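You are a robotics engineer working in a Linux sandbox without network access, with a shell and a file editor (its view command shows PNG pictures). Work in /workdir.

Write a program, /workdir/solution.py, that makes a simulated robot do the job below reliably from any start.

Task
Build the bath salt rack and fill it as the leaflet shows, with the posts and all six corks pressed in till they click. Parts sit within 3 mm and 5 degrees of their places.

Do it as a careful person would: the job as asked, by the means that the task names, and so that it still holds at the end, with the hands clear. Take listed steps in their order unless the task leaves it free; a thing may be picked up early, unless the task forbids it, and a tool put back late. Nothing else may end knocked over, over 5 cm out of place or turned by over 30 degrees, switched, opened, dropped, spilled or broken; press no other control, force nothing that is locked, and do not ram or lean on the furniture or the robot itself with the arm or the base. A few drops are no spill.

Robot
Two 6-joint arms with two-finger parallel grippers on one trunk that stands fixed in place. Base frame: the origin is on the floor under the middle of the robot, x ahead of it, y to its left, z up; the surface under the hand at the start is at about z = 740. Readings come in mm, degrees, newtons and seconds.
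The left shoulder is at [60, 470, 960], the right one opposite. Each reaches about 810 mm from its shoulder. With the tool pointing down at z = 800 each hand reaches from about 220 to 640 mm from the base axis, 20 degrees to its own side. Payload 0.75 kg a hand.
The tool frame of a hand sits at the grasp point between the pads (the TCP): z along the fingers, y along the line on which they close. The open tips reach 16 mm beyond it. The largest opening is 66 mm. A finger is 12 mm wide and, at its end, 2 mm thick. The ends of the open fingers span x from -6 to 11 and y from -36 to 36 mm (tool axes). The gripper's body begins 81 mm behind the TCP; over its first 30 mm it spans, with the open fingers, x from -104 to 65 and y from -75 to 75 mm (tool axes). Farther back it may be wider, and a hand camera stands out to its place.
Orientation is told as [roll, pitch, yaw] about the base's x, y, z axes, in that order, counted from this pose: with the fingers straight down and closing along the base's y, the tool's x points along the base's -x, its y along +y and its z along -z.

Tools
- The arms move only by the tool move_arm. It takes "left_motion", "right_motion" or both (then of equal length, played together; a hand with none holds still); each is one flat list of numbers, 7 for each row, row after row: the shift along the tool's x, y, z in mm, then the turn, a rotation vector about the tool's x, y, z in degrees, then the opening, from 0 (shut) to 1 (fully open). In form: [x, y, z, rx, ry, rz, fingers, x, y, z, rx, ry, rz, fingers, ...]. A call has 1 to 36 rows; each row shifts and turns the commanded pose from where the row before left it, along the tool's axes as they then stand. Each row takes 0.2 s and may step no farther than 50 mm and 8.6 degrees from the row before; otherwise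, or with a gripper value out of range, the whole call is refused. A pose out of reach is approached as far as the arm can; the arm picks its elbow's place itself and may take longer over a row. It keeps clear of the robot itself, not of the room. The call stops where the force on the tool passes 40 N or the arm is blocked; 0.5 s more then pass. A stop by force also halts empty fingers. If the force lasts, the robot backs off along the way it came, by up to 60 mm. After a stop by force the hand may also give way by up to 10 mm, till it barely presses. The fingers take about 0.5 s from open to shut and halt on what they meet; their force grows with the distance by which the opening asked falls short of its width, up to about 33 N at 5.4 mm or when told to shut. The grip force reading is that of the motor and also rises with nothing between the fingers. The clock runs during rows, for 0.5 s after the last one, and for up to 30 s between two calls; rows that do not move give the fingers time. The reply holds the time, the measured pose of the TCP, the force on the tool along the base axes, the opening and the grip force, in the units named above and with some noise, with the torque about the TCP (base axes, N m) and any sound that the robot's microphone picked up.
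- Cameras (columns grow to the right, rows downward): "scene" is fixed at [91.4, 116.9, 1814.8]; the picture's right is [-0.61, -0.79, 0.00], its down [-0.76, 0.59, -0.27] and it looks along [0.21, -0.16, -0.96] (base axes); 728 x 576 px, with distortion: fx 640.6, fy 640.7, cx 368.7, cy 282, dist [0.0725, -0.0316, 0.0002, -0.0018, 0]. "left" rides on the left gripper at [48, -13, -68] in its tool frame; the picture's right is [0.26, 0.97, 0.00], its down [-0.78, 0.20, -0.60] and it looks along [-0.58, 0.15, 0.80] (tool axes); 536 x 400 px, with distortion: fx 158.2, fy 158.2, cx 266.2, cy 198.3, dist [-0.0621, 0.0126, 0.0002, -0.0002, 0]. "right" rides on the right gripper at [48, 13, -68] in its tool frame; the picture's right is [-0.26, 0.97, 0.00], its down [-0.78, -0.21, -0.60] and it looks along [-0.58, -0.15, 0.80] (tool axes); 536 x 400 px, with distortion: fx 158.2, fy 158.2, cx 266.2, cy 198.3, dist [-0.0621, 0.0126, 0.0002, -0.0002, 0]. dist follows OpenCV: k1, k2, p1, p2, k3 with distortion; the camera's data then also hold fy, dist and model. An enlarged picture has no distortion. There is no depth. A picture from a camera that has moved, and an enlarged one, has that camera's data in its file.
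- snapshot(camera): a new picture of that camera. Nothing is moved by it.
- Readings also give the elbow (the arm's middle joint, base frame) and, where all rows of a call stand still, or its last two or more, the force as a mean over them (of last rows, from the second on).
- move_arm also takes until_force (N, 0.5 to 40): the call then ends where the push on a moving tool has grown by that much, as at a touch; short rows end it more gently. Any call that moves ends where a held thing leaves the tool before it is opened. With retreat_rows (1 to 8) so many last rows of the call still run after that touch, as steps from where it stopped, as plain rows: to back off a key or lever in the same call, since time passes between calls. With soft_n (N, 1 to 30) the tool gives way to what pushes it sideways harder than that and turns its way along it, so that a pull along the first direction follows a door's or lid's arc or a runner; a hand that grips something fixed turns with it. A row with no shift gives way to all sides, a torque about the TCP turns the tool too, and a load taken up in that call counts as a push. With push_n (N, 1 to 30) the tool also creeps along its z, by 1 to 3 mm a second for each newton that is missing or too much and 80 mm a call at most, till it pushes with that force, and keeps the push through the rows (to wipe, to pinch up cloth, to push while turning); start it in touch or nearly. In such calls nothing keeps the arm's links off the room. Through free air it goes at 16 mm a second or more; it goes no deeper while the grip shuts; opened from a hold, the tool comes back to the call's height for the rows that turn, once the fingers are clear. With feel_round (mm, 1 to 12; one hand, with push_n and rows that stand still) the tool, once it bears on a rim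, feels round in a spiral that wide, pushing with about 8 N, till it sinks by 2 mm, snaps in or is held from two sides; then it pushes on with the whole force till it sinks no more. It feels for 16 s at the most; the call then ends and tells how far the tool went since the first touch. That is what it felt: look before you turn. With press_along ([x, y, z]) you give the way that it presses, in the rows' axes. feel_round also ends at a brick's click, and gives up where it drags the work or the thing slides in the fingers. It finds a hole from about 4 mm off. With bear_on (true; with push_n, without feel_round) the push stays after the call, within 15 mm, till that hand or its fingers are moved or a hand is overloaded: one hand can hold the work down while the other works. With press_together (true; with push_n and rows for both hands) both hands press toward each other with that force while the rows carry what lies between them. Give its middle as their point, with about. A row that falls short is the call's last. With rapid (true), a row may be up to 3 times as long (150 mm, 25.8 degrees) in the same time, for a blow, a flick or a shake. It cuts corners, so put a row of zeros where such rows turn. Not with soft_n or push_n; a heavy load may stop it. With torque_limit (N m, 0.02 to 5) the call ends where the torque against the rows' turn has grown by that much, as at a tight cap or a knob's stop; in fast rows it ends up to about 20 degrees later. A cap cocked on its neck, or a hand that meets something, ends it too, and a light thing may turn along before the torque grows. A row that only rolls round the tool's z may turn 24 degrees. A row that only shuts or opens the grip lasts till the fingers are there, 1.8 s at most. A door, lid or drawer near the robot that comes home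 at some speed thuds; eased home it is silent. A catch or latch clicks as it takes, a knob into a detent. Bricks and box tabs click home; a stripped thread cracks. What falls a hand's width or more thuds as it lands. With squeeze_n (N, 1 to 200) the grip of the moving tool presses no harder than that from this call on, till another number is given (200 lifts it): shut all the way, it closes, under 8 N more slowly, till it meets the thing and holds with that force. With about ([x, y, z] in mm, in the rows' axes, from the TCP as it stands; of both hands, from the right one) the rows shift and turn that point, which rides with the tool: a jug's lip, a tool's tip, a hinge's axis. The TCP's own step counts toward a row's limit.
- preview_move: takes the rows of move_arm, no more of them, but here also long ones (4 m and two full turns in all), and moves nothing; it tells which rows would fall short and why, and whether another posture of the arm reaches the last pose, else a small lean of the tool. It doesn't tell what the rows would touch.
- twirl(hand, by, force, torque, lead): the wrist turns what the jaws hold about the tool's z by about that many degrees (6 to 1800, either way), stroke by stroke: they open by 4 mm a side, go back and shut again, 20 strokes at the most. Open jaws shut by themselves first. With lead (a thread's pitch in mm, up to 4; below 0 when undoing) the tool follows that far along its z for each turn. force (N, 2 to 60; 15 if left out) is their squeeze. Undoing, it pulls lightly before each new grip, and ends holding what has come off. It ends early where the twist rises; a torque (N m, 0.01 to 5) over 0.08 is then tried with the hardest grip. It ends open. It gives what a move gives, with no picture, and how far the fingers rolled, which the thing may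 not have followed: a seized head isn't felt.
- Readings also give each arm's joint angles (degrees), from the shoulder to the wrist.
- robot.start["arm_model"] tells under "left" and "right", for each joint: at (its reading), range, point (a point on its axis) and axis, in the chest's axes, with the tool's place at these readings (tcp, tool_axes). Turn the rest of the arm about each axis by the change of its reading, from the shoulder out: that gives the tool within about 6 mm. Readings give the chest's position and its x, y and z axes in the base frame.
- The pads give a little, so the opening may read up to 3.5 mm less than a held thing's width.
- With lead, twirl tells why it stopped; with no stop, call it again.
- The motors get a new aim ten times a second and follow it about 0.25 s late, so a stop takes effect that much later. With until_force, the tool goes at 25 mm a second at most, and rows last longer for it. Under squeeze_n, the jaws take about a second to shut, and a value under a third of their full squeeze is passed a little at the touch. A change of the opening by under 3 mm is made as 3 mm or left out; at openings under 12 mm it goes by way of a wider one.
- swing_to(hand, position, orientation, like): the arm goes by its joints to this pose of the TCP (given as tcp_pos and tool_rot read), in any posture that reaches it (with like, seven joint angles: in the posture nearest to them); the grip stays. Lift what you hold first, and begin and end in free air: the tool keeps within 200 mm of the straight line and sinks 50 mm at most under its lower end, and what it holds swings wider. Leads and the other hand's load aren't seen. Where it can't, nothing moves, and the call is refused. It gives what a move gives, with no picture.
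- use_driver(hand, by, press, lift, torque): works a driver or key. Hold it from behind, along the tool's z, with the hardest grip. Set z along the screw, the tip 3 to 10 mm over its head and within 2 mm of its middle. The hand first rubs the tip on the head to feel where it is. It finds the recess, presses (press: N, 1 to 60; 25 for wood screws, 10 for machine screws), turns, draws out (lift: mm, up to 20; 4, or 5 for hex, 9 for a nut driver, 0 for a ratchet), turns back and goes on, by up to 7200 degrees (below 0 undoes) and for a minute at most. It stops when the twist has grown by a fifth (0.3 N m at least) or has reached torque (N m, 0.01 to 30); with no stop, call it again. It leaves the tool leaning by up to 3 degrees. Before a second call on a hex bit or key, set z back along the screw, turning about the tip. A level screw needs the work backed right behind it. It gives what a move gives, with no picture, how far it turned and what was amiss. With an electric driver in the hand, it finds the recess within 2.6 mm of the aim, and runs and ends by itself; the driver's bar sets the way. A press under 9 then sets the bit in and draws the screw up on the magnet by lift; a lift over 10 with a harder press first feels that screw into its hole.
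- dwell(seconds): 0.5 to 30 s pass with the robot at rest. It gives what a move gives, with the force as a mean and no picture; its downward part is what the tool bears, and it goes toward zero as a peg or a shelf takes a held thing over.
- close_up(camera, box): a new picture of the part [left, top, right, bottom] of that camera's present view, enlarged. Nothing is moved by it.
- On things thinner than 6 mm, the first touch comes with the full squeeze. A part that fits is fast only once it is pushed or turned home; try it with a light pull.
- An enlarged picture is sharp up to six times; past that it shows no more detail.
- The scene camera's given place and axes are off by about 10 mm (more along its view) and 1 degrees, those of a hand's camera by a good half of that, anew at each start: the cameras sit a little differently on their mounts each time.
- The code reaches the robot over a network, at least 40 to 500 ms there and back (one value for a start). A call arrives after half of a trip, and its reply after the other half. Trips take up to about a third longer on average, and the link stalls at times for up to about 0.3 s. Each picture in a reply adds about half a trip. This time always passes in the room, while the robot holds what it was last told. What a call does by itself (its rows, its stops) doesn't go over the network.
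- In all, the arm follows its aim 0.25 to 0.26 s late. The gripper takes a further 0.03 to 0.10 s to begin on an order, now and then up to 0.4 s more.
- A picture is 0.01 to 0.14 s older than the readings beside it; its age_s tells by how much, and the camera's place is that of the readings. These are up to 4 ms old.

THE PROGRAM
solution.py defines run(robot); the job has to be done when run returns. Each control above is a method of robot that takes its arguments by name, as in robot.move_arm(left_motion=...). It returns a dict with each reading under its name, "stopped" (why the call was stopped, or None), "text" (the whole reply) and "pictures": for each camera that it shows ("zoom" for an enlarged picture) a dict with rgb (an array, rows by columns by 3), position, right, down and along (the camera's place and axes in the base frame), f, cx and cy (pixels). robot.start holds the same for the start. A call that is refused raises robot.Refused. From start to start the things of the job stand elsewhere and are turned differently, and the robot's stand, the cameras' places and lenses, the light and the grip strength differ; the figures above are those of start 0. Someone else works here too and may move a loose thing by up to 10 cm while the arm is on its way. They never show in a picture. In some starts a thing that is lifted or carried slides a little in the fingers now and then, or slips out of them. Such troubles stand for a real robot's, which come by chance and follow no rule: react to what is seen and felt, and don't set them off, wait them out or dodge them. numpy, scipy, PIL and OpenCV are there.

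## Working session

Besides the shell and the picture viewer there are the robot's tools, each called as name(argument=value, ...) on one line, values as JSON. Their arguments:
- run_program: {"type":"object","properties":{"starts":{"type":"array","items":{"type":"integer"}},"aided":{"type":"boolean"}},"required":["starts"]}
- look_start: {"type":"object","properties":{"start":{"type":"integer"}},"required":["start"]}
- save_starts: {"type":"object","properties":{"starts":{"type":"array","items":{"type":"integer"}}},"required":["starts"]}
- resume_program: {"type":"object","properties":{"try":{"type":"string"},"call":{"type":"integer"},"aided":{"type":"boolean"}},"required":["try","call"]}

Start 0 reads:
time: 0.0
left_tcp_pos: [334.5, 112.5, 987.1]
left_tool_rot: [0.8, 0.5, -0.2]
left_ft_force: [0.4, 0.7, 0.0]
left_ft_torque: [-0.03, 0.01, -0.02]
left_gripper_width: 66.0
left_gripper_force: 0.0
left_joint angles: [52.5, 19.5, 0.0, 77.5, -0.1, 84.0, 52.2]
left_elbow: [154.8, 346.1, 1223.1]
right_tcp_pos: [438.6, -321.8, 1008.9]
right_tool_rot: [-0.1, 0.9, 0.2]
right_ft_force: [-0.8, 0.2, 0.9]
right_ft_torque: [-0.04, -0.05, 0.0]
right_gripper_width: 66.0
right_gripper_force: 0.1
right_joint angles: [21.3, 10.3, 0.0, 86.6, 0.2, 84.0, 21.0]
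right_elbow: [164.0, -429.1, 1244.8]
chest position: [0.0, -0.0, 959.9]
chest axes: [[1.0, 0.0, 0.0], [0.0, 1.0, 0.0], [0.0, 0.0, 1.0]]
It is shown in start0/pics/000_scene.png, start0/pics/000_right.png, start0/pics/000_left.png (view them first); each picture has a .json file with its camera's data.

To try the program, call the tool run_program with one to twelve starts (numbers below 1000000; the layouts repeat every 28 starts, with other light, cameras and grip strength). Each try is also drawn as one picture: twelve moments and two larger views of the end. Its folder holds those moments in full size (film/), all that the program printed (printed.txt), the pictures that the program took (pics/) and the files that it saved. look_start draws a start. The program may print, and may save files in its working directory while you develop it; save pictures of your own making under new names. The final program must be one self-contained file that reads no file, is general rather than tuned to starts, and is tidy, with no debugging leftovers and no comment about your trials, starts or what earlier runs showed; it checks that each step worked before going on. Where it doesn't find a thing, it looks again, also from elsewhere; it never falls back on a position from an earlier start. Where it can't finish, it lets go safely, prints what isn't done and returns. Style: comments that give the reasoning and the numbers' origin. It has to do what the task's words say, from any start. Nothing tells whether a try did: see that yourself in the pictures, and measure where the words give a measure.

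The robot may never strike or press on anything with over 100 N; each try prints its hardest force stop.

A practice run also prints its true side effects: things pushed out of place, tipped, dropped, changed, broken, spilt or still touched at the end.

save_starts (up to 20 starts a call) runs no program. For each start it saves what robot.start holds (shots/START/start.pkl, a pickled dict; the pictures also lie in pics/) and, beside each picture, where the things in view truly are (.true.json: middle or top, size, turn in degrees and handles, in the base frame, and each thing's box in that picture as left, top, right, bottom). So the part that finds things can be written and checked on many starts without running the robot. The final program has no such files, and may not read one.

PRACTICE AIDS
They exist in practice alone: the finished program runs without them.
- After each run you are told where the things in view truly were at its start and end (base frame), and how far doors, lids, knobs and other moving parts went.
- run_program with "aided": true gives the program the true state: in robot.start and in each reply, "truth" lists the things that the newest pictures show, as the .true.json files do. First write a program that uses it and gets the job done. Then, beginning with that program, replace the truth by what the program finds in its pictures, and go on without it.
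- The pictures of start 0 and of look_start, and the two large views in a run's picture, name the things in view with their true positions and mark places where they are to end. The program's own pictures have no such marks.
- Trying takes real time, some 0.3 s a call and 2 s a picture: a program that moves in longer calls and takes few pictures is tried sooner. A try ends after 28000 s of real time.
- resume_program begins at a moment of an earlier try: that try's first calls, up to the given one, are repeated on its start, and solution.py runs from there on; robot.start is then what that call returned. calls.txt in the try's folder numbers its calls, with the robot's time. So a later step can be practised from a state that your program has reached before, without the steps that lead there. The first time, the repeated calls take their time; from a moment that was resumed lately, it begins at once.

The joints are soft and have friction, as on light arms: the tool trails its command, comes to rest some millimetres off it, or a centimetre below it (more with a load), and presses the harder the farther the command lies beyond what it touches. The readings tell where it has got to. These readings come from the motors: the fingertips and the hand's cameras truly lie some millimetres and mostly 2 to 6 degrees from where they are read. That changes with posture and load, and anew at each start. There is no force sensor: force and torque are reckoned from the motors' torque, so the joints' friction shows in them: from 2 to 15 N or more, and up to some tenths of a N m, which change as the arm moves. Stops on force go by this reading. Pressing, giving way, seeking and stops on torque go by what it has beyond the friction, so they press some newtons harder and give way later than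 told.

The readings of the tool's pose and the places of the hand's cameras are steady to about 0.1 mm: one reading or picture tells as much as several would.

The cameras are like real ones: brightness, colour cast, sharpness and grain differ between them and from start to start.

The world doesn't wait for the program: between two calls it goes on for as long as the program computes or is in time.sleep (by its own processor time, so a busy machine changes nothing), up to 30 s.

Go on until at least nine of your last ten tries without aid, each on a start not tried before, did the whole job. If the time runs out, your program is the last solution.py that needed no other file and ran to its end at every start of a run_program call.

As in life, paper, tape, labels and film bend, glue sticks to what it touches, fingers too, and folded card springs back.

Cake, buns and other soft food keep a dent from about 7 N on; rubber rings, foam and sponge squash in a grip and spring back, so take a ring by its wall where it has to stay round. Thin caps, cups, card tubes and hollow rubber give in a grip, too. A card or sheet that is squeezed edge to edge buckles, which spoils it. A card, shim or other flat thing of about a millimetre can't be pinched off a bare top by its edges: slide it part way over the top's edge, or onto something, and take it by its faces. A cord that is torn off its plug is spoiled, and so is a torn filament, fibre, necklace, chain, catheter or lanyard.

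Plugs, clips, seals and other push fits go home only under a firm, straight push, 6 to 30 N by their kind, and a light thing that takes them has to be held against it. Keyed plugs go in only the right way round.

```bash
cd /workdir; ls -laR . | head -50; cat start0/pics/*.json; nproc; free -g
```

```text
.:
total 16
drwxr-xr-x  4 agent agent 4096 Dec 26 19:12 .
drwxr-xr-x 22 root  root  4096 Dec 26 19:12 ..
drwxr-xr-x  2 agent agent 4096 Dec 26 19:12 pics
drwxr-xr-x  3 agent agent 4096 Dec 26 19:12 start0

./pics:
total 8
drwxr-xr-x 2 agent agent 4096 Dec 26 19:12 .
drwxr-xr-x 4 agent agent 4096 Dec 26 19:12 ..

./start0:
total 12
drwxr-xr-x 3 agent agent 4096 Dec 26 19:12 .
drwxr-xr-x 4 agent agent 4096 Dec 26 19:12 ..
drwxr-xr-x 2 agent agent 4096 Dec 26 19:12 pics

./start0/pics:
total 1276
drwxr-xr-x 2 agent agent   4096 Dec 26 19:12 .
drwxr-xr-x 3 agent agent   4096 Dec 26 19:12 ..
-rw-r--r-- 1 agent agent    273 Jan  1  1970 000_left.json
-rw-r--r-- 1 agent agent 327555 Jan  1  1970 000_left.png
-rw-r--r-- 1 agent agent    276 Jan  1  1970 000_right.json
-rw-r--r-- 1 agent agent 338304 Jan  1  1970 000_right.png
-rw-r--r-- 1 agent agent    275 Jan  1  1970 000_scene.json
-rw-r--r-- 1 agent agent 617182 Jan  1  1970 000_scene.png
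{"position": [287.7, 99.4, 1054.5], "right": [-0.251, 0.9679, 0.0164], "down": [0.7824, 0.1928, 0.5922], "along": [0.5699, 0.1615, -0.8056], "f": 158.2, "cx": 266.2, "cy": 198.3, "fy": 158.2, "dist": [-0.0621, 0.0126, 0.0002, -0.0002, 0], "model": "radial", "age_s": 0.038}{"position": [392.0, -309.8, 1076.9], "right": [0.254, 0.9672, -0.0059], "down": [0.786, -0.2028, 0.5841], "along": [0.5638, -0.1531, -0.8117], "f": 158.2, "cx": 266.2, "cy": 198.3, "fy": 158.2, "dist": [-0.0621, 0.0126, 0.0002, -0.0002, 0], "model": "radial", "age_s": 0.019}{"position": [91.4, 116.9, 1814.8], "right": [-0.6094, -0.7929, 0.0], "down": [-0.7644, 0.5875, -0.2654], "along": [0.2104, -0.1617, -0.9641], "f": 640.6, "cx": 368.7, "cy": 282.0, "fy": 640.7, "dist": [0.0725, -0.0316, 0.0002, -0.0018, 0], "model": "radial", "age_s": 0.028}2
               total        used        free      shared  buff/cache   available
Mem:               3           0           3           0           0           3
Swap:              0           0           0
```

View /workdir/start0/pics/000_scene.png

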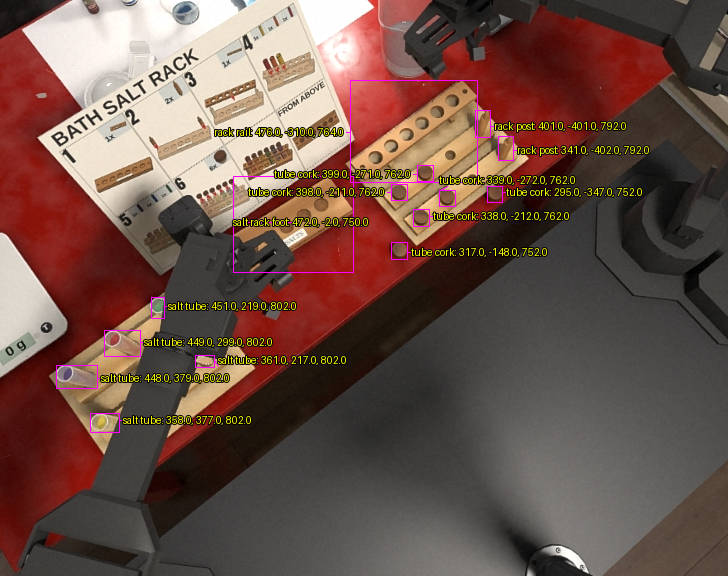

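View /workdir/start0/pics/000_right.png

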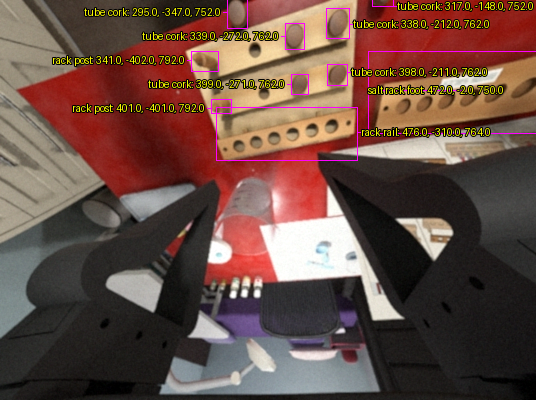

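View /workdir/start0/pics/000_left.png

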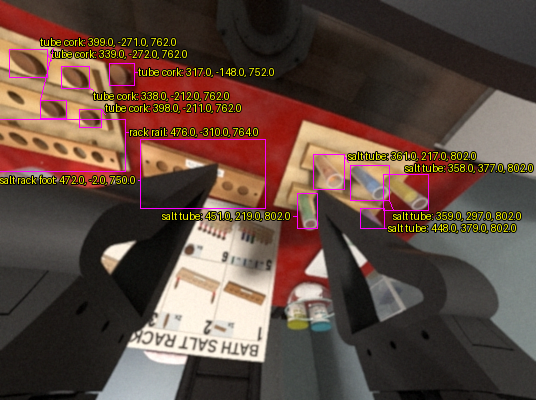

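save_starts(starts=[0,1,2,3,4,5,6,7,8,9,10,11,12,13])

```text
shots/0: start.pkl, pics/000_scene.true.json, pics/000_right.true.json, pics/000_left.true.json
shots/1: start.pkl, pics/000_scene.true.json, pics/000_right.true.json, pics/000_left.true.json
shots/2: start.pkl, pics/000_scene.true.json, pics/000_right.true.json, pics/000_left.true.json
shots/3: start.pkl, pics/000_scene.true.json, pics/000_right.true.json, pics/000_left.true.json
shots/4: start.pkl, pics/000_scene.true.json, pics/000_right.true.json, pics/000_left.true.json
shots/5: start.pkl, pics/000_scene.true.json, pics/000_right.true.json, pics/000_left.true.json
shots/6: start.pkl, pics/000_scene.true.json, pics/000_right.true.json, pics/000_left.true.json
shots/7: start.pkl, pics/000_scene.true.json, pics/000_right.true.json, pics/000_left.true.json
shots/8: start.pkl, pics/000_scene.true.json, pics/000_right.true.json, pics/000_left.true.json
shots/9: start.pkl, pics/000_scene.true.json, pics/000_right.true.json, pics/000_left.true.json
shots/10: start.pkl, pics/000_scene.true.json, pics/000_right.true.json, pics/000_left.true.json
shots/11: start.pkl, pics/000_scene.true.json, pics/000_right.true.json, pics/000_left.true.json
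shots/12: start.pkl, pics/000_scene.true.json, pics/000_right.true.json, pics/000_left.true.json
shots/13: start.pkl, pics/000_scene.true.json, pics/000_right.true.json, pics/000_left.true.json
```

look_start(start=1)

```text
time: 0.0
left_tcp_pos: [286.6, 26.0, 1050.2]
left_tool_rot: [0.8, 0.5, -0.3]
left_ft_force: [-0.4, -0.3, -0.4]
left_ft_torque: [0.03, -0.05, 0.02]
left_gripper_width: 66.1
left_gripper_force: 0.1
left_joint angles: [62.9, 32.0, 0.0, 45.0, 0.1, 103.9, 62.6]
left_elbow: [155.1, 283.2, 1183.1]
right_tcp_pos: [393.5, -366.8, 988.8]
right_tool_rot: [-0.2, 0.8, 0.1]
right_ft_force: [-0.7, -0.7, 0.6]
right_ft_torque: [-0.04, 0.02, 0.01]
right_gripper_width: 66.1
right_gripper_force: 0.1
right_joint angles: [17.2, 0.2, 0.0, 103.5, 0.1, 77.1, 17.0]
right_elbow: [118.0, -452.1, 1259.9]
chest position: [0.2, 0.1, 959.9]
chest axes: [[1.0, 0.0, 0.0], [0.0, 1.0, 0.0], [0.0, 0.0, 1.0]]
pictures: runs/002_start1/pics/000_scene.png, runs/002_start1/pics/000_right.png, runs/002_start1/pics/000_left.png
```

```bash
cd /workdir; cat shots/0/pics/000_scene.true.json; echo; ls shots/0/pics; python3 -c "
import pickle
s=pickle.load(open('shots/0/start.pkl','rb'))
for k,v in s.items():
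    if k=='pictures':
        for c,p in v.items(): print(c,{a:(b if a!='rgb' else b.shape) for a,b in p.items()})
    else: print(k,repr(v))
"; python3 -c "import cv2,scipy,numpy,sys;print(cv2.__version__,scipy.__version__,numpy.__version__,sys.version)"; pip list 2>/dev/null
```

```text
{"time_s": 0.0, "things": [{"name": "salt rack foot", "centre": [472.0, -2.0, 750.0], "size": [262.0, 76.0, 20.0], "yaw": -94.0, "tilt": 0, "foot_top_z": [740.0, 759.0], "box": [233, 176, 353, 272]}, {"name": "rack rail", "centre": [476.0, -310.0, 764.0], "size": [262.0, 42.0, 10.0], "yaw": -89.0, "tilt": 0, "foot_top_z": [759.0, 769.0], "box": [350, 80, 477, 182]}, {"name": "salt tube", "centre": [449.0, 299.0, 802.0], "size": [24.0, 24.0, 110.0], "yaw": -89.0, "tilt": 0, "foot_top_z": [747.0, 857.0], "box": [104, 330, 140, 356]}, {"name": "salt tube", "centre": [361.0, 217.0, 802.0], "size": [24.0, 24.0, 110.0], "yaw": -89.0, "tilt": 0, "foot_top_z": [747.0, 857.0], "box": [195, 355, 214, 367]}, {"name": "salt tube", "centre": [358.0, 377.0, 802.0], "size": [24.0, 24.0, 110.0], "yaw": -89.0, "tilt": 0, "foot_top_z": [747.0, 857.0], "box": [90, 413, 119, 432]}, {"name": "salt tube", "centre": [451.0, 219.0, 802.0], "size": [24.0, 24.0, 110.0], "yaw": -89.0, "tilt": 0, "foot_top_z": [747.0, 857.0], "box": [151, 297, 164, 318]}, {"name": "salt tube", "centre": [359.0, 297.0, 802.0], "size": [24.0, 24.0, 110.0], "yaw": -89.0, "tilt": 0, "foot_top_z": [747.0, 857.0]}, {"name": "salt tube", "centre": [448.0, 379.0, 802.0], "size": [24.0, 24.0, 110.0], "yaw": -89.0, "tilt": 0, "foot_top_z": [747.0, 857.0], "box": [56, 365, 97, 388]}, {"name": "rack post", "centre": [341.0, -402.0, 792.0], "size": [16.0, 16.0, 84.0], "yaw": -89.0, "tilt": 0, "foot_top_z": [750.0, 834.0], "box": [498, 136, 513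, 160]}, {"name": "rack post", "centre": [401.0, -401.0, 792.0], "size": [16.0, 16.0, 84.0], "yaw": -89.0, "tilt": 0, "foot_top_z": [750.0, 834.0], "box": [475, 110, 490, 137]}, {"name": "tube cork", "centre": [338.0, -212.0, 762.0], "size": [26.0, 26.0, 24.0], "yaw": -89.0, "tilt": 0, "foot_top_z": [750.0, 774.0], "box": [413, 209, 429, 226]}, {"name": "tube cork", "centre": [339.0, -272.0, 762.0], "size": [26.0, 26.0, 24.0], "yaw": -89.0, "tilt": 0, "foot_top_z": [750.0, 774.0], "box": [439, 190, 455, 206]}, {"name": "tube cork", "centre": [295.0, -347.0, 752.0], "size": [26.0, 26.0, 24.0], "yaw": -168.0, "tilt": 0, "foot_top_z": [740.0, 764.0], "box": [487, 186, 502, 202]}, {"name": "tube cork", "centre": [398.0, -211.0, 762.0], "size": [26.0, 26.0, 24.0], "yaw": -89.0, "tilt": 0, "foot_top_z": [750.0, 774.0], "box": [391, 184, 407, 200]}, {"name": "tube cork", "centre": [399.0, -271.0, 762.0], "size": [26.0, 26.0, 24.0], "yaw": -89.0, "tilt": 0, "foot_top_z": [750.0, 774.0], "box": [417, 165, 433, 181]}, {"name": "tube cork", "centre": [317.0, -148.0, 752.0], "size": [26.0, 26.0, 24.0], "yaw": 152.0, "tilt": 0, "foot_top_z": [740.0, 764.0], "box": [391, 242, 407, 259]}]}
000_left.json
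000_left.png
000_left.true.json
000_right.json
000_right.png
000_right.true.json
000_scene.json
000_scene.png
000_scene.true.json
stopped None
text 'time: 0.0\nleft_tcp_pos: [334.5, 112.5, 987.1]\nleft_tool_rot: [0.8, 0.5, -0.2]\nleft_ft_force: [0.4, 0.7, 0.0]\nleft_ft_torque: [-0.03, 0.01, -0.02]\nleft_gripper_width: 66.0\nleft_gripper_force: 0.0\nleft_joint angles: [52.5, 19.5, 0.0, 77.5, -0.1, 84.0, 52.2]\nleft_elbow: [154.8, 346.1, 1223.1]\nright_tcp_pos: [438.6, -321.8, 1008.9]\nright_tool_rot: [-0.1, 0.9, 0.2]\nright_ft_force: [-0.8, 0.2, 0.9]\nright_ft_torque: [-0.04, -0.05, 0.0]\nright_gripper_width: 66.0\nright_gripper_force: 0.1\nright_joint angles: [21.3, 10.3, 0.0, 86.6, 0.2, 84.0, 21.0]\nright_elbow: [164.0, -429.1, 1244.8]\nchest position: [0.0, -0.0, 959.9]\nchest axes: [[1.0, 0.0, 0.0], [0.0, 1.0, 0.0], [0.0, 0.0, 1.0]]'
time 0.0
left_tcp_pos [334.5, 112.5, 987.1]
left_tool_rot [0.8, 0.5, -0.2]
left_ft_force [0.4, 0.7, 0.0]
left_ft_torque [-0.03, 0.01, -0.02]
left_gripper_width 66.0
left_gripper_force 0.0
left_joint angles [52.5, 19.5, 0.0, 77.5, -0.1, 84.0, 52.2]
left_elbow [154.8, 346.1, 1223.1]
right_tcp_pos [438.6, -321.8, 1008.9]
right_tool_rot [-0.1, 0.9, 0.2]
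right_ft_force [-0.8, 0.2, 0.9]
right_ft_torque [-0.04, -0.05, 0.0]
right_gripper_width 66.0
right_gripper_force 0.1
right_joint angles [21.3, 10.3, 0.0, 86.6, 0.2, 84.0, 21.0]
right_elbow [164.0, -429.1, 1244.8]
chest position [0.0, -0.0, 959.9]
chest axes [[1.0, 0.0, 0.0], [0.0, 1.0, 0.0], [0.0, 0.0, 1.0]]
scene {'position': array([  91.4,  116.9, 1814.8]), 'right': array([-0.6094, -0.7929,  0.    ]), 'down': array([-0.7644,  0.5875, -0.2654]), 'along': array([ 0.2104, -0.1617, -0.9641]), 'f': 640.6, 'cx': 368.7, 'cy': 282.0, 'fy': 640.7, 'dist': array([ 0.0725, -0.0316,  0.0002, -0.0018,  0.    ]), 'model': 'radial', 'age_s': 0.028, 'rgb': (576, 728, 3)}
right {'position': array([ 392. , -309.8, 1076.9]), 'right': array([ 0.254 ,  0.9672, -0.0059]), 'down': array([ 0.786 , -0.2028,  0.5841]), 'along': array([ 0.5638, -0.1531, -0.8117]), 'f': 158.2, 'cx': 266.2, 'cy': 198.3, 'fy': 158.2, 'dist': array([-0.0621,  0.0126,  0.0002, -0.0002,  0.    ]), 'model': 'radial', 'age_s': 0.019, 'rgb': (400, 536, 3)}
left {'position': array([ 287.7,   99.4, 1054.5]), 'right': array([-0.251 ,  0.9679,  0.0164]), 'down': array([0.7824, 0.1928, 0.5922]), 'along': array([ 0.5699,  0.1615, -0.8056]), 'f': 158.2, 'cx': 266.2, 'cy': 198.3, 'fy': 158.2, 'dist': array([-0.0621,  0.0126,  0.0002, -0.0002,  0.    ]), 'model': 'radial', 'age_s': 0.038, 'rgb': (400, 536, 3)}
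arm_model {'left': {'at': [52.53, 19.47, 0.0, 77.46, -0.06, 84.02, 52.25], 'range': [[-175.0, 175.0], [-104.0, 70.0], [0.0, 0.0], [2.0, 178.0], [-175.0, 175.0], [-105.0, 126.0], [-175.0, 175.0]], 'point': [[60.0, 470.0, -48.0], [60.0, 470.0, 0.0], [60.0, 470.0, 0.0], [155.0, 346.1, 263.0], [275.8, 188.5, 238.9], [336.2, 109.7, 226.8], [335.2, 111.1, 122.1]], 'axis': [[0.0, 0.0, -1.0], [0.7937, 0.6084, 0.0], [0.0, 0.0, 0.0], [0.7937, 0.6084, 0.0], [-0.6039, 0.7879, 0.1207], [0.7937, 0.6083, 0.0011], [0.0092, -0.0138, 0.9999]], 'slides': [False, False, False, False, False, False, False], 'tcp': [334.4, 112.5, 27.1], 'tool_axes': [[-1.0, 0.0042, 0.0085], [0.0043, 0.9999, 0.0137], [-0.0084, 0.0137, -0.9999]]}, 'right': {'at': [21.27, 10.26, 0.0, 86.62, 0.21, 84.04, 21.05], 'range': [[-175.0, 175.0], [-104.0, 70.0], [0.0, 0.0], [2.0, 178.0], [-175.0, 175.0], [-105.0, 126.0], [-175.0, 175.0]], 'point': [[60.0, -470.0, -48.1], [60.0, -470.0, 0.0], [60.0, -470.0, 0.0], [164.4, -429.4, 284.6], [349.4, -357.3, 260.6], [441.9, -321.3, 248.7], [440.2, -321.6, 143.9]], 'axis': [[0.0, 0.0, 1.0], [-0.3628, 0.9319, 0.0], [0.0, 0.0, 0.0], [-0.3628, 0.9319, 0.0], [0.9252, 0.3602, -0.1198], [-0.3624, 0.932, 0.0037], [-0.0164, -0.0024, -0.9999]], 'slides': [False, False, False, False, False, False, False], 'tcp': [438.7, -321.8, 48.9], 'tool_axes': [[-0.9999, -0.0027, 0.0156], [-0.0027, 1.0, -0.0024], [-0.0156, -0.0024, -0.9999]]}}
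4.12.0 1.16.1 2.3.5 3.13.15 (main, Aug  5 2026, 12:25:43) [GCC 15.3.0]
```

View /workdir/runs/002_start1/pics/000_scene.png

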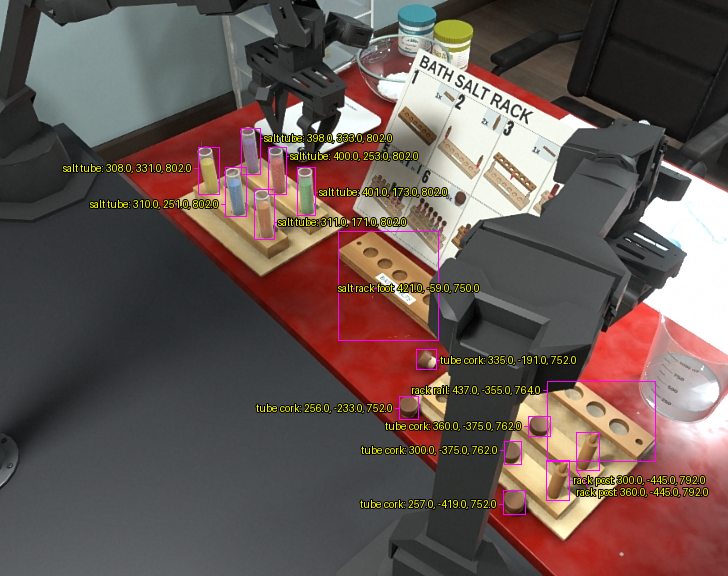

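```bash
cd /workdir; mkdir -p dev; cat > dev/mont.py <<'E'
import sys,cv2,numpy as np
def mont(files,out,cols=2,scale=1.0,labels=None):
    ims=[cv2.imread(f) if isinstance(f,str) else f for f in files]
    h=max(i.shape[0] for i in ims); w=max(i.shape[1] for i in ims)
    rows=(len(ims)+cols-1)//cols
    M=np.zeros((rows*h,cols*w,3),np.uint8)
    for k,i in enumerate(ims):
        i=i.copy()
        if labels: cv2.putText(i,str(labels[k]),(5,20),0,0.7,(0,255,255),2)
        M[k//cols*h:k//cols*h+i.shape[0],k%cols*w:k%cols*w+i.shape[1]]=i
    if scale!=1: M=cv2.resize(M,None,fx=scale,fy=scale,interpolation=cv2.INTER_AREA if scale<1 else cv2.INTER_CUBIC)
    cv2.imwrite(out,M)
if __name__=='__main__':
    mont(sys.argv[4:],sys.argv[1],int(sys.argv[2]),float(sys.argv[3]),[f.split('/')[-1][:-4] for f in sys.argv[4:]])
E
python3 -c "
import sys; sys.path.insert(0,'dev')
from mont import mont
mont([f'shots/{i}/pics/000_scene.png' for i in range(0,6)],'dev/m0.png',3,0.9,list(range(6)))
mont([f'shots/{i}/pics/000_scene.png' for i in range(6,12)],'dev/m1.png',3,0.9,list(range(6,12)))
"
```

```text
(no output)
```

save_starts(starts=[14,15,16,17,18,19,20,21,22,23,24,25,26,27])

```text
shots/14: start.pkl, pics/000_scene.true.json, pics/000_right.true.json, pics/000_left.true.json
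shots/15: start.pkl, pics/000_scene.true.json, pics/000_right.true.json, pics/000_left.true.json
shots/16: start.pkl, pics/000_scene.true.json, pics/000_right.true.json, pics/000_left.true.json
shots/17: start.pkl, pics/000_scene.true.json, pics/000_right.true.json, pics/000_left.true.json
shots/18: start.pkl, pics/000_scene.true.json, pics/000_right.true.json, pics/000_left.true.json
shots/19: start.pkl, pics/000_scene.true.json, pics/000_right.true.json, pics/000_left.true.json
shots/20: start.pkl, pics/000_scene.true.json, pics/000_right.true.json, pics/000_left.true.json
shots/21: start.pkl, pics/000_scene.true.json, pics/000_right.true.json, pics/000_left.true.json
shots/22: start.pkl, pics/000_scene.true.json, pics/000_right.true.json, pics/000_left.true.json
shots/23: start.pkl, pics/000_scene.true.json, pics/000_right.true.json, pics/000_left.true.json
shots/24: start.pkl, pics/000_scene.true.json, pics/000_right.true.json, pics/000_left.true.json
shots/25: start.pkl, pics/000_scene.true.json, pics/000_right.true.json, pics/000_left.true.json
shots/26: start.pkl, pics/000_scene.true.json, pics/000_right.true.json, pics/000_left.true.json
shots/27: start.pkl, pics/000_scene.true.json, pics/000_right.true.json, pics/000_left.true.json
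```

View /workdir/dev/m0.png

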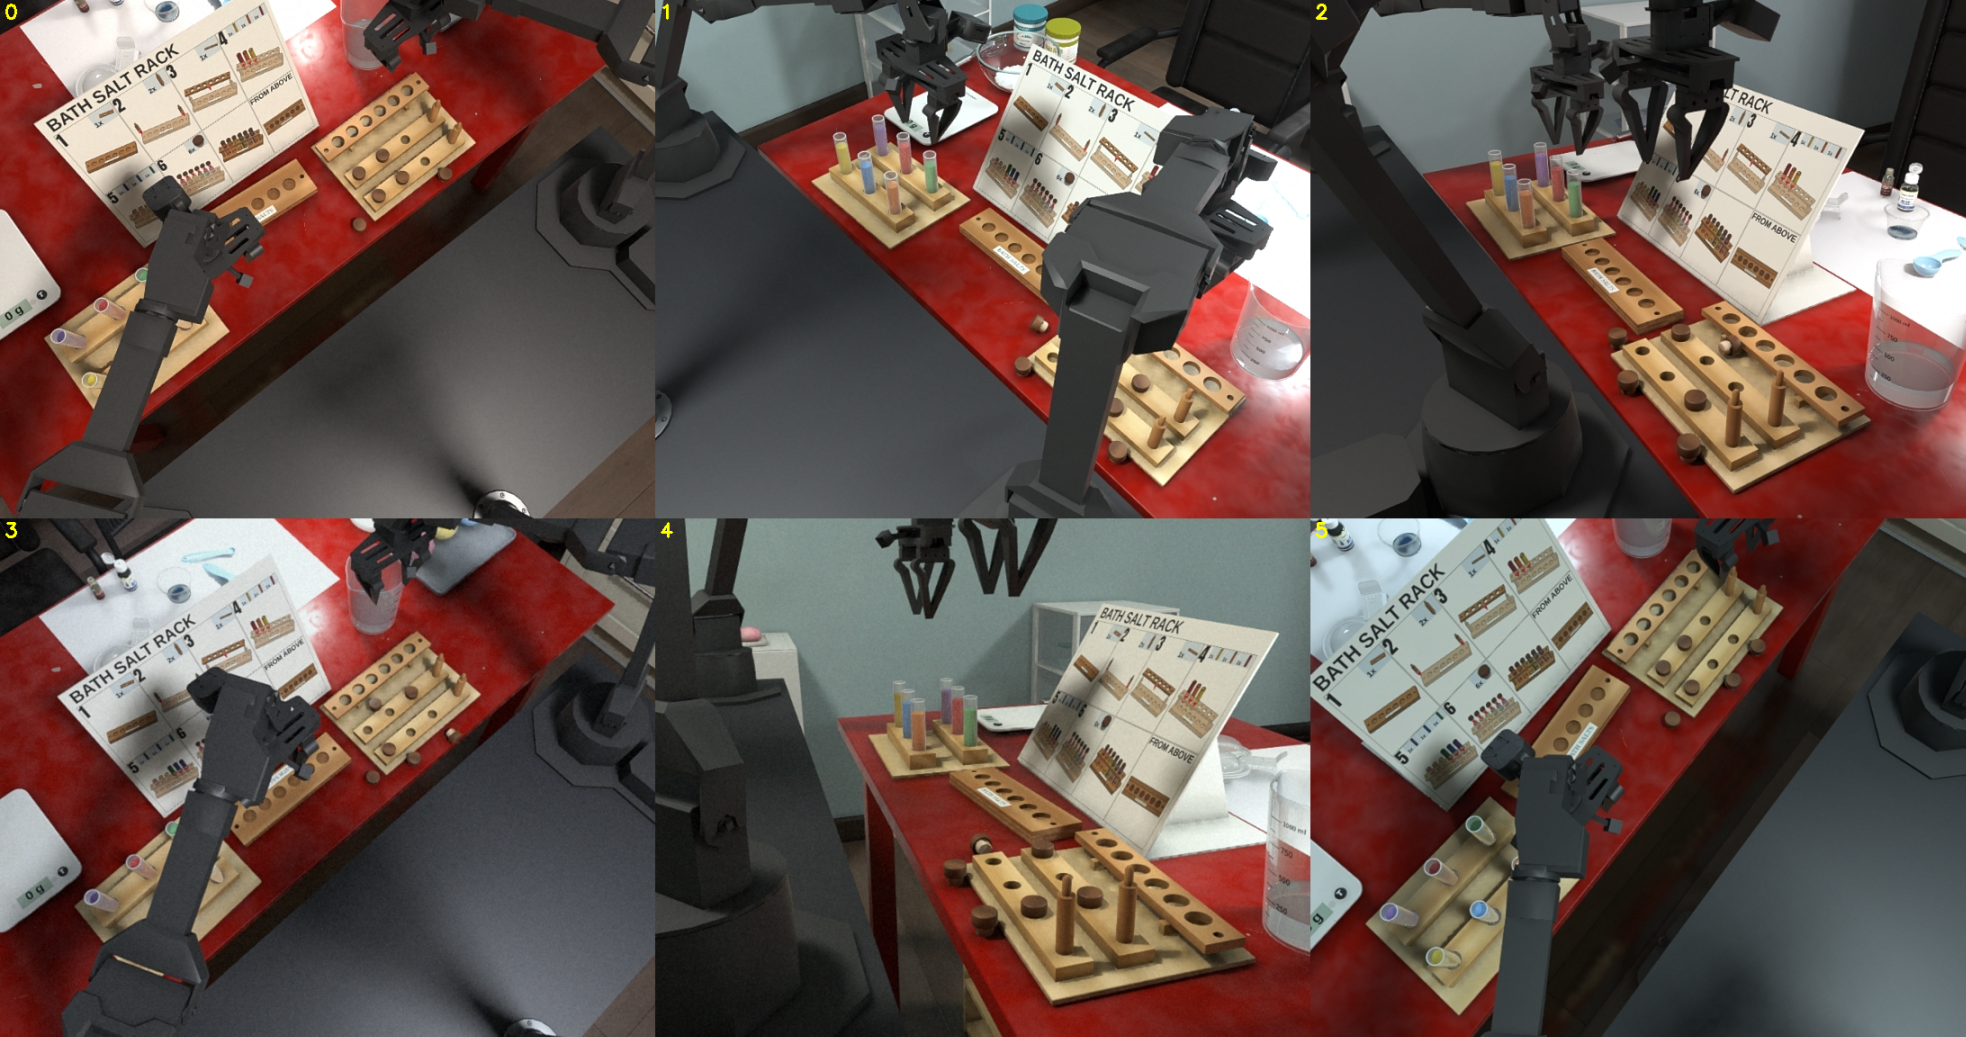

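View /workdir/dev/m1.png

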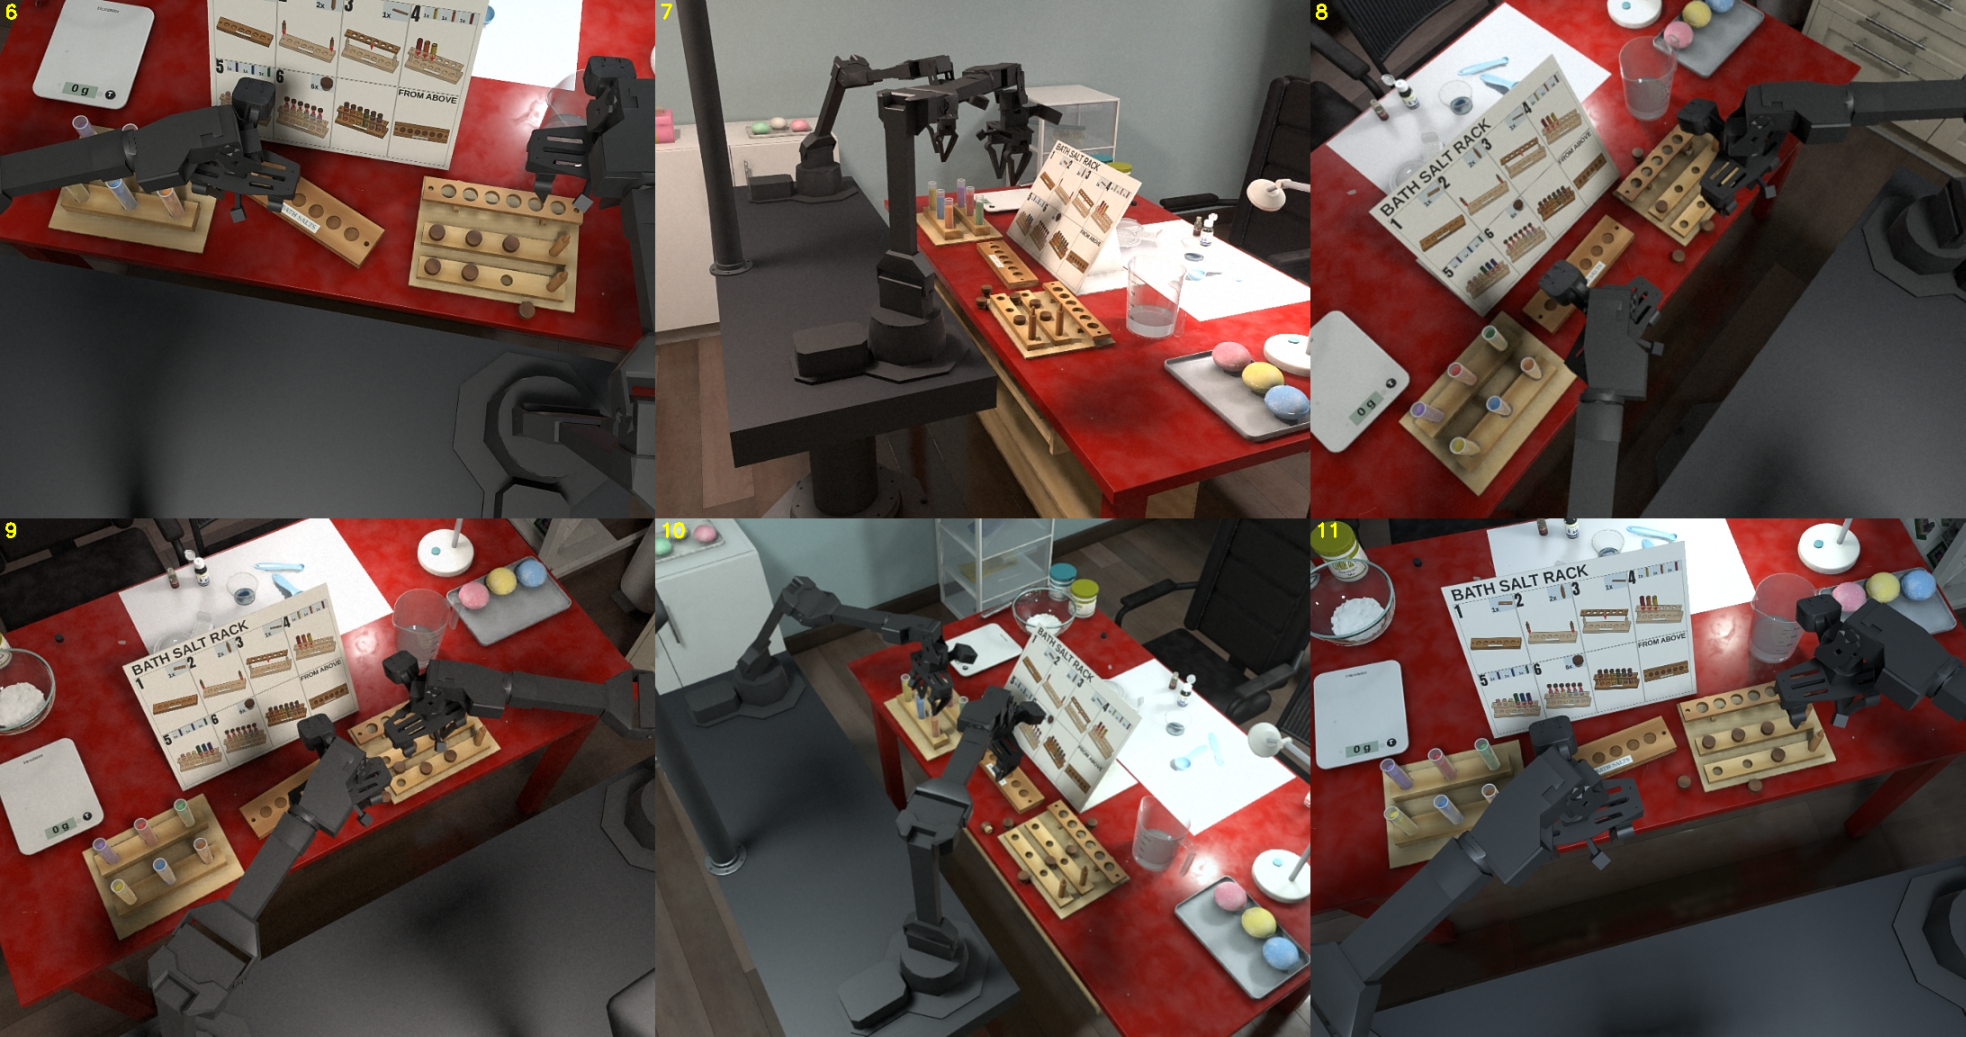

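```bash
cd /workdir; python3 -c "
import sys; sys.path.insert(0,'dev')
from mont import mont
mont([f'shots/{i}/pics/000_scene.png' for i in range(12,20)],'dev/m0.png',4,0.68,list(range(12,20)))
mont([f'shots/{i}/pics/000_scene.png' for i in range(20,28)],'dev/m1.png',4,0.68,list(range(20,28)))
import json,pickle
for i in range(28):
    T={}
    for c in ['scene','left','right']:
        for t in json.load(open(f'shots/{i}/pics/000_{c}.true.json'))['things']:
            T[(t['name'],tuple(t['centre']))]=t
    s=pickle.load(open(f'shots/{i}/start.pkl','rb'))
    p=s['pictures']['scene']
    print('---',i,'cam',p['position'],p['f'],p['rgb'].shape,'L',s['left_tcp_pos'],'R',s['right_tcp_pos'],s['pictures']['left']['f'],s['pictures']['left']['rgb'].shape)
    by={}
    for (n,c),t in sorted(T.items()):
        by.setdefault(n,[]).append('%d,%d,%d y%d'%(*c,t['yaw'])+(' T%d'%t['tilt'] if t['tilt'] else ''))
    for n in by:
        if n in('salt tube','rack post'): print('  ',n,len(by[n]),by[n][0])
        else: print('  ',n,' | '.join(by[n]))
"
```

```text
--- 0 cam [  91.4  116.9 1814.8] 640.6 (576, 728, 3) L [334.5, 112.5, 987.1] R [438.6, -321.8, 1008.9] 158.2 (400, 536, 3)
   rack post 2 341,-402,792 y-89
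   rack rail 476,-310,764 y-89
   salt rack foot 472,-2,750 y-94
   salt tube 6 358,377,802 y-89
   tube cork 295,-347,752 y-168 | 317,-148,752 y152 | 338,-212,762 y-89 | 339,-272,762 y-89 | 398,-211,762 y-89 | 399,-271,762 y-89
--- 1 cam [-141.2 -592.2 1554.9] 702.7 (576, 728, 3) L [286.6, 26.0, 1050.2] R [393.5, -366.8, 988.8] 158.2 (400, 536, 3)
   rack post 2 300,-445,792 y-90
   rack rail 437,-355,764 y-90
   salt rack foot 421,-59,750 y-91
   salt tube 6 308,331,802 y-89
   tube cork 255,-343,752 y-15 | 256,-233,752 y64 | 257,-419,752 y53 | 300,-375,762 y-90 | 335,-191,752 y21 T68 | 360,-375,762 y-90
--- 2 cam [ -47.5 -902.5 1292. ] 736.0 (576, 728, 3) L [351.0, -1.3, 952.7] R [274.2, -392.7, 1067.1] 158.2 (400, 536, 3)
   rack post 2 300,-495,792 y-90
   rack rail 437,-405,764 y-90
   salt rack foot 366,-118,750 y-91
   salt tube 6 306,93,802 y-92
   tube cork 257,-342,752 y125 | 259,-471,752 y-40 | 290,-255,752 y39 | 300,-425,762 y-90 | 360,-305,762 y-90 | 404,-355,760 y-92 T90
--- 3 cam [  24.1  169.4 1784.3] 634.1 (576, 728, 3) L [284.2, 47.5, 1081.1] R [462.5, -335.7, 986.2] 158.2 (400, 536, 3)
   rack post 2 300,-395,792 y-90
   rack rail 437,-305,764 y-90
   salt rack foot 376,-10,750 y89
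   salt tube 6 314,352,802 y-87
   tube cork 242,-327,753 y88 T90 | 256,-232,752 y66 | 280,-145,752 y37 | 300,-205,762 y-90 | 360,-325,762 y-90 | 389,-253,761 y1 T9
--- 4 cam [ 116.4 -894.7 1126.3] 775.6 (576, 728, 3) L [346.6, 66.6, 1023.4] R [348.3, -230.4, 1071.9] 158.2 (400, 536, 3)
   rack post 2 350,-395,792 y-90
   rack rail 487,-305,764 y-90
   salt rack foot 446,-1,750 y-83
   salt tube 6 366,220,802 y-91
   tube cork 304,-311,752 y-29 | 306,-201,752 y3 | 350,-325,762 y-90 | 357,-143,753 y179 T90 | 410,-325,762 y-90 | 410,-205,762 y-90
--- 5 cam [ 153.3  128.4 1783.9] 747.0 (576, 728, 3) L [351.0, 16.0, 953.3] R [417.2, -406.6, 991.5] 158.2 (400, 536, 3)
   rack post 2 400,-495,792 y-90
   rack rail 537,-405,764 y-90
   salt rack foot 513,-114,750 y-85
   salt tube 6 406,97,802 y-93
   tube cork 355,-362,752 y-160 | 359,-440,752 y-51 | 393,-243,752 y-121 | 400,-305,762 y-90 | 460,-365,762 y-90 | 460,-305,762 y-90
--- 6 cam [ -82.7 -213.1 1789.2] 743.8 (576, 728, 3) L [286.1, -26.2, 953.0] R [323.2, -446.5, 1034.5] 158.2 (400, 536, 3)
   cork and rail board 368,-414,751 y-90
   rack post 2 298,-504,792 y-90
   rack rail 435,-413,764 y-90
   salt rack foot 370,-94,750 y-115
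   salt tube 5 314,113,802 y-90
   tube cork 254,-469,752 y58 | 297,-374,762 y-90 | 297,-314,762 y-90 | 357,-374,762 y-90 | 357,-314,762 y-90 | 358,-434,762 y-90
--- 7 cam [ -214.7 -1517.7  1475.2] 775.6 (576, 728, 3) L [286.5, 31.3, 1051.0] R [333.4, -251.1, 1069.2] 158.2 (400, 536, 3)
   rack post 2 339,-398,792 y-93
   rack rail 480,-315,764 y-93
   salt rack foot 446,-8,750 y-94
   salt tube 6 372,228,802 y-91
   tube cork 305,-200,752 y1 | 339,-145,752 y-176 | 342,-328,762 y-93 | 379,-223,761 y72 T10 | 402,-331,762 y-93 | 405,-271,762 y-93
--- 8 cam [ 205.1  192.7 1781.5] 599.3 (576, 728, 3) L [344.7, 70.1, 1007.8] R [352.2, -224.2, 1034.4] 158.2 (400, 536, 3)
   rack post 2 450,-445,792 y-90
   rack rail 587,-355,764 y-90
   salt rack foot 549,-40,750 y-88
   salt tube 6 466,324,802 y-89
   tube cork 407,-438,752 y-108 | 409,-284,752 y-55 | 414,-191,752 y-112 | 510,-255,762 y-90 | 554,-406,760 y90 T90 | 636,-330,752 y175
--- 9 cam [ -85.2  299.9 2086.4] 775.6 (576, 728, 3) L [270.7, 102.2, 1068.7] R [337.3, -101.6, 1020.2] 158.2 (400, 536, 3)
   rack post 2 387,-297,792 y-89
   rack rail 522,-204,764 y-89
   salt rack foot 468,80,750 y-83
   salt tube 6 412,472,802 y-89
   tube cork 371,-61,752 y-54 | 385,-167,762 y-89 | 386,-227,762 y-89 | 412,-120,761 y-75 T10 | 445,-166,762 y-89 | 446,-226,762 y-89
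--- 10 cam [ -185.5 -1027.   2160. ] 775.6 (576, 728, 3) L [349.2, 42.1, 988.9] R [344.3, -237.0, 1044.1] 158.2 (400, 536, 3)
   rack post 2 400,-445,792 y-90
   rack rail 537,-355,764 y-90
   salt rack foot 496,-62,750 y-91
   salt tube 6 401,137,802 y-90
   tube cork 356,-355,752 y-165 | 360,-190,753 y5 T90 | 410,-208,752 y76 | 429,-359,761 y-96 T10 | 489,-360,761 y-89 T10 | 586,-318,752 y82
--- 11 cam [  52.2   39.2 1757.7] 625.9 (576, 728, 3) L [281.6, 63.6, 1067.3] R [387.3, -304.1, 1037.6] 158.2 (400, 536, 3)
   rack post 2 450,-395,792 y-90
   rack rail 587,-305,764 y-90
   salt rack foot 537,-9,750 y-81
   salt tube 6 475,205,802 y-90
   tube cork 404,-265,752 y-81 | 444,-137,752 y104 | 450,-325,762 y-90 | 510,-325,762 y-90 | 510,-265,762 y-90 | 510,-205,762 y-90
--- 12 cam [ 202.4  130.7 1817.7] 612.9 (576, 728, 3) L [269.3, 106.1, 1066.9] R [366.5, -199.7, 1020.0] 158.2 (400, 536, 3)
   rack post 2 450,-345,792 y-90
   rack rail 587,-255,764 y-90
   salt rack foot 554,38,750 y-94
   salt tube 6 475,255,802 y-90
   tube cork 409,-328,752 y164 | 409,-188,752 y171 | 466,-105,752 y-118 | 481,-259,761 y-107 T10 | 510,-215,762 y-90 | 510,-155,762 y93
--- 13 cam [-370.7 -952.1 2207.7] 775.6 (576, 728, 3) L [286.0, 34.5, 1044.2] R [382.7, -406.7, 989.9] 158.2 (400, 536, 3)
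   rack post 2 300,-445,792 y-90
   rack rail 437,-355,764 y-90
   salt rack foot 379,-47,750 y-71
   salt tube 6 325,155,802 y-90
   tube cork 246,-435,753 y150 T90 | 257,-348,752 y175 | 260,-246,752 y-92 | 360,-375,762 y-90 | 360,-315,762 y-90 | 368,-175,752 y44 T180
--- 14 cam [ -26.9  669.5 1902. ] 775.6 (576, 728, 3) L [352.2, 1.7, 989.6] R [422.1, -408.1, 1079.9] 158.2 (400, 536, 3)
   rack post 2 350,-445,792 y-90
   rack rail 487,-355,764 y-90
   salt rack foot 401,-52,750 y135
   salt tube 6 360,316,802 y-89
   tube cork 307,-378,752 y-145 | 350,-315,762 y-90 | 358,-194,753 y0 T90 | 410,-375,762 y-90 | 410,-315,762 y-90 | 410,-255,762 y-90
--- 15 cam [ 114.9 -525.8 1570.4] 727.7 (576, 728, 3) L [325.7, 137.2, 1046.0] R [336.4, -105.1, 988.8] 158.2 (400, 536, 3)
   rack post 2 400,-295,792 y-90
   rack rail 537,-205,764 y-90
   salt rack foot 442,98,750 y65
   salt tube 6 407,485,802 y-89
   tube cork 356,-78,752 y-108 | 358,-277,752 y-158 | 358,-136,752 y-179 | 400,-225,762 y-90 | 400,-105,762 y-90 | 460,-225,762 y-90
--- 16 cam [ 146.5   91.2 1782.1] 609.4 (576, 728, 3) L [351.8, 0.2, 953.7] R [381.6, -464.1, 1049.8] 158.2 (400, 536, 3)
   rack post 2 400,-495,792 y-90
   rack rail 537,-405,764 y-90
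   salt rack foot 449,-114,750 y81
   salt tube 6 425,105,802 y-90
   tube cork 354,-465,752 y-130 | 358,-375,752 y-157 | 400,-425,762 y-90 | 400,-305,762 y-90 | 460,-365,762 y-90 | 460,-305,762 y-90
--- 17 cam [   10.4 -1012.7  1549.3] 775.6 (576, 728, 3) L [325.1, 138.1, 1047.5] R [311.2, -167.3, 1062.3] 158.2 (400, 536, 3)
   rack post 2 400,-345,792 y-90
   rack rail 537,-255,764 y-90
   salt rack foot 483,32,750 y-86
   salt tube 6 413,237,802 y-90
   tube cork 356,-269,752 y-151 | 360,-317,752 y-180 | 381,-106,752 y126 | 400,-275,762 y-90 | 429,-179,761 y15 T10 | 460,-275,762 y-90
--- 18 cam [ 137.5  214.7 1794.7] 610.4 (576, 728, 3) L [327.8, 130.7, 1000.1] R [266.4, -111.1, 1074.6] 158.2 (400, 536, 3)
   rack post 1 400,-345,792 y-90
   rack rail 537,-255,764 y-90
   salt rack foot 503,36,750 y-91
   salt tube 6 410,248,802 y-92
   salt tube board 458,327,757 y-92
   tube cork 344,-244,753 y-108 T90 | 360,-110,752 y34 | 400,-155,762 y-90 | 417,-110,752 y-55 | 460,-275,762 y-90 | 460,-155,762 y-90
--- 19 cam [-154.7  -73.1 2104.6] 775.6 (576, 728, 3) L [285.7, 36.2, 1064.4] R [407.4, -406.2, 979.9] 158.2 (400, 536, 3)
   cork and rail board 420,-355,751 y-90
   rack post 2 350,-445,792 y-90
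   rack rail 487,-355,764 y-90
   salt rack foot 471,-65,750 y-92
   salt tube 5 355,301,802 y-88
   tube cork 292,-251,753 y-93 T90 | 308,-373,752 y-68 | 310,-423,752 y172 | 315,-187,752 y111 | 410,-315,762 y-90 | 410,-255,762 y-90
--- 20 cam [ 176.4   17.9 1817.2] 625.1 (576, 728, 3) L [337.2, 103.3, 985.4] R [345.6, -234.4, 1012.1] 158.2 (400, 536, 3)
   cork and rail board 520,-305,751 y-90
   rack post 1 510,-395,792 y-90
   rack rail 587,-305,764 y-90
   salt rack foot 520,-19,750 y-63
   salt tube 6 456,203,802 y-90
   tube cork 398,-312,752 y-34 T68 | 408,-377,752 y31 | 450,-205,762 y-90 | 510,-325,762 y-90 | 510,-265,762 y-90 | 510,-205,762 y-90
--- 21 cam [  14.8   88.  2104.8] 775.6 (576, 728, 3) L [347.9, 57.1, 1010.2] R [388.0, -266.5, 1018.8] 158.2 (400, 536, 3)
   cork and rail board 520,-355,751 y-90
   rack post 1 450,-445,792 y-90
   rack rail 587,-355,764 y-90
   salt rack foot 536,-59,750 y-102
   salt tube 6 467,319,802 y-88
   tube cork 395,-370,753 y-114 T90 | 419,-199,752 y-146 | 450,-315,762 y-90 | 450,-255,762 y-90 | 510,-375,762 y-90 | 554,-330,760 y-109 T85
--- 22 cam [ 121.3   32.1 1792.8] 626.7 (576, 728, 3) L [350.4, 36.4, 1033.9] R [359.8, -262.2, 1039.2] 158.2 (400, 536, 3)
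   rack post 2 400,-445,792 y-90
   rack rail 537,-355,764 y-90
   salt rack foot 492,-68,750 y-88
   salt tube 6 413,158,802 y-91
   tube cork 354,-318,752 y-100 | 357,-414,752 y71 | 400,-315,762 y-90 | 406,-173,752 y-120 T180 | 460,-315,762 y-90 | 460,-255,762 y42
--- 23 cam [ -65.7 -145.4 1767.9] 652.1 (576, 728, 3) L [351.9, -0.9, 974.9] R [396.0, -395.8, 1077.6] 158.2 (400, 536, 3)
   rack post 2 300,-495,792 y-90
   rack rail 437,-405,764 y-90
   salt rack foot 385,-111,750 y-90
   salt tube 6 315,92,802 y-90
   tube cork 256,-389,752 y148 | 293,-256,752 y-75 | 300,-425,762 y-90 | 300,-365,762 y-90 | 360,-365,762 y-90 | 360,-305,762 y-90
--- 24 cam [  72.8 -298.  2112.8] 775.6 (576, 728, 3) L [342.3, 82.5, 996.7] R [398.0, -271.3, 1021.5] 158.2 (400, 536, 3)
   rack post 2 450,-445,792 y-90
   rack rail 587,-355,764 y-90
   salt rack foot 540,-60,750 y-90
   salt tube 6 475,138,802 y-90
   tube cork 406,-315,752 y88 | 409,-197,752 y146 | 450,-375,762 y-90 | 480,-253,762 y-120 | 510,-375,762 y-90 | 510,-315,762 y-90
--- 25 cam [  50.   149.1 2105.2] 775.6 (576, 728, 3) L [339.0, 96.6, 1044.5] R [462.2, -373.1, 994.2] 158.2 (400, 536, 3)
   rack post 2 450,-445,792 y-90
   rack rail 587,-355,764 y-90
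   salt rack foot 544,-52,750 y-100
   salt tube 6 460,313,802 y-87
   tube cork 404,-320,752 y-110 | 410,-406,752 y135 | 423,-199,752 y-34 | 450,-255,762 y-90 | 510,-375,762 y-90 | 510,-254,762 y-11
--- 26 cam [-149.5  146.  2134.2] 775.6 (576, 728, 3) L [326.2, 135.7, 1023.9] R [319.2, -150.8, 1043.8] 158.2 (400, 536, 3)
   rack post 2 300,-345,792 y-90
   rack rail 437,-255,764 y-90
   salt rack foot 355,49,750 y127
   salt tube 6 317,271,802 y-92
   tube cork 257,-164,752 y106 | 259,-334,752 y176 | 278,-113,752 y-167 | 300,-215,762 y-90 | 360,-275,762 y-90 | 389,-193,761 y82 T9
--- 27 cam [ 144.2   66.1 1814.6] 650.0 (576, 728, 3) L [280.4, 68.0, 1074.0] R [440.5, -295.5, 1001.5] 158.2 (400, 536, 3)
   rack post 2 400,-395,792 y-90
   rack rail 537,-305,764 y-90
   salt rack foot 475,-23,750 y-86
   salt tube 6 407,195,802 y-93
   tube cork 342,-223,753 y93 T90 | 354,-279,752 y-48 | 358,-346,752 y-74 | 383,-159,752 y-178 | 400,-265,762 y-90 | 460,-325,762 y-90
```

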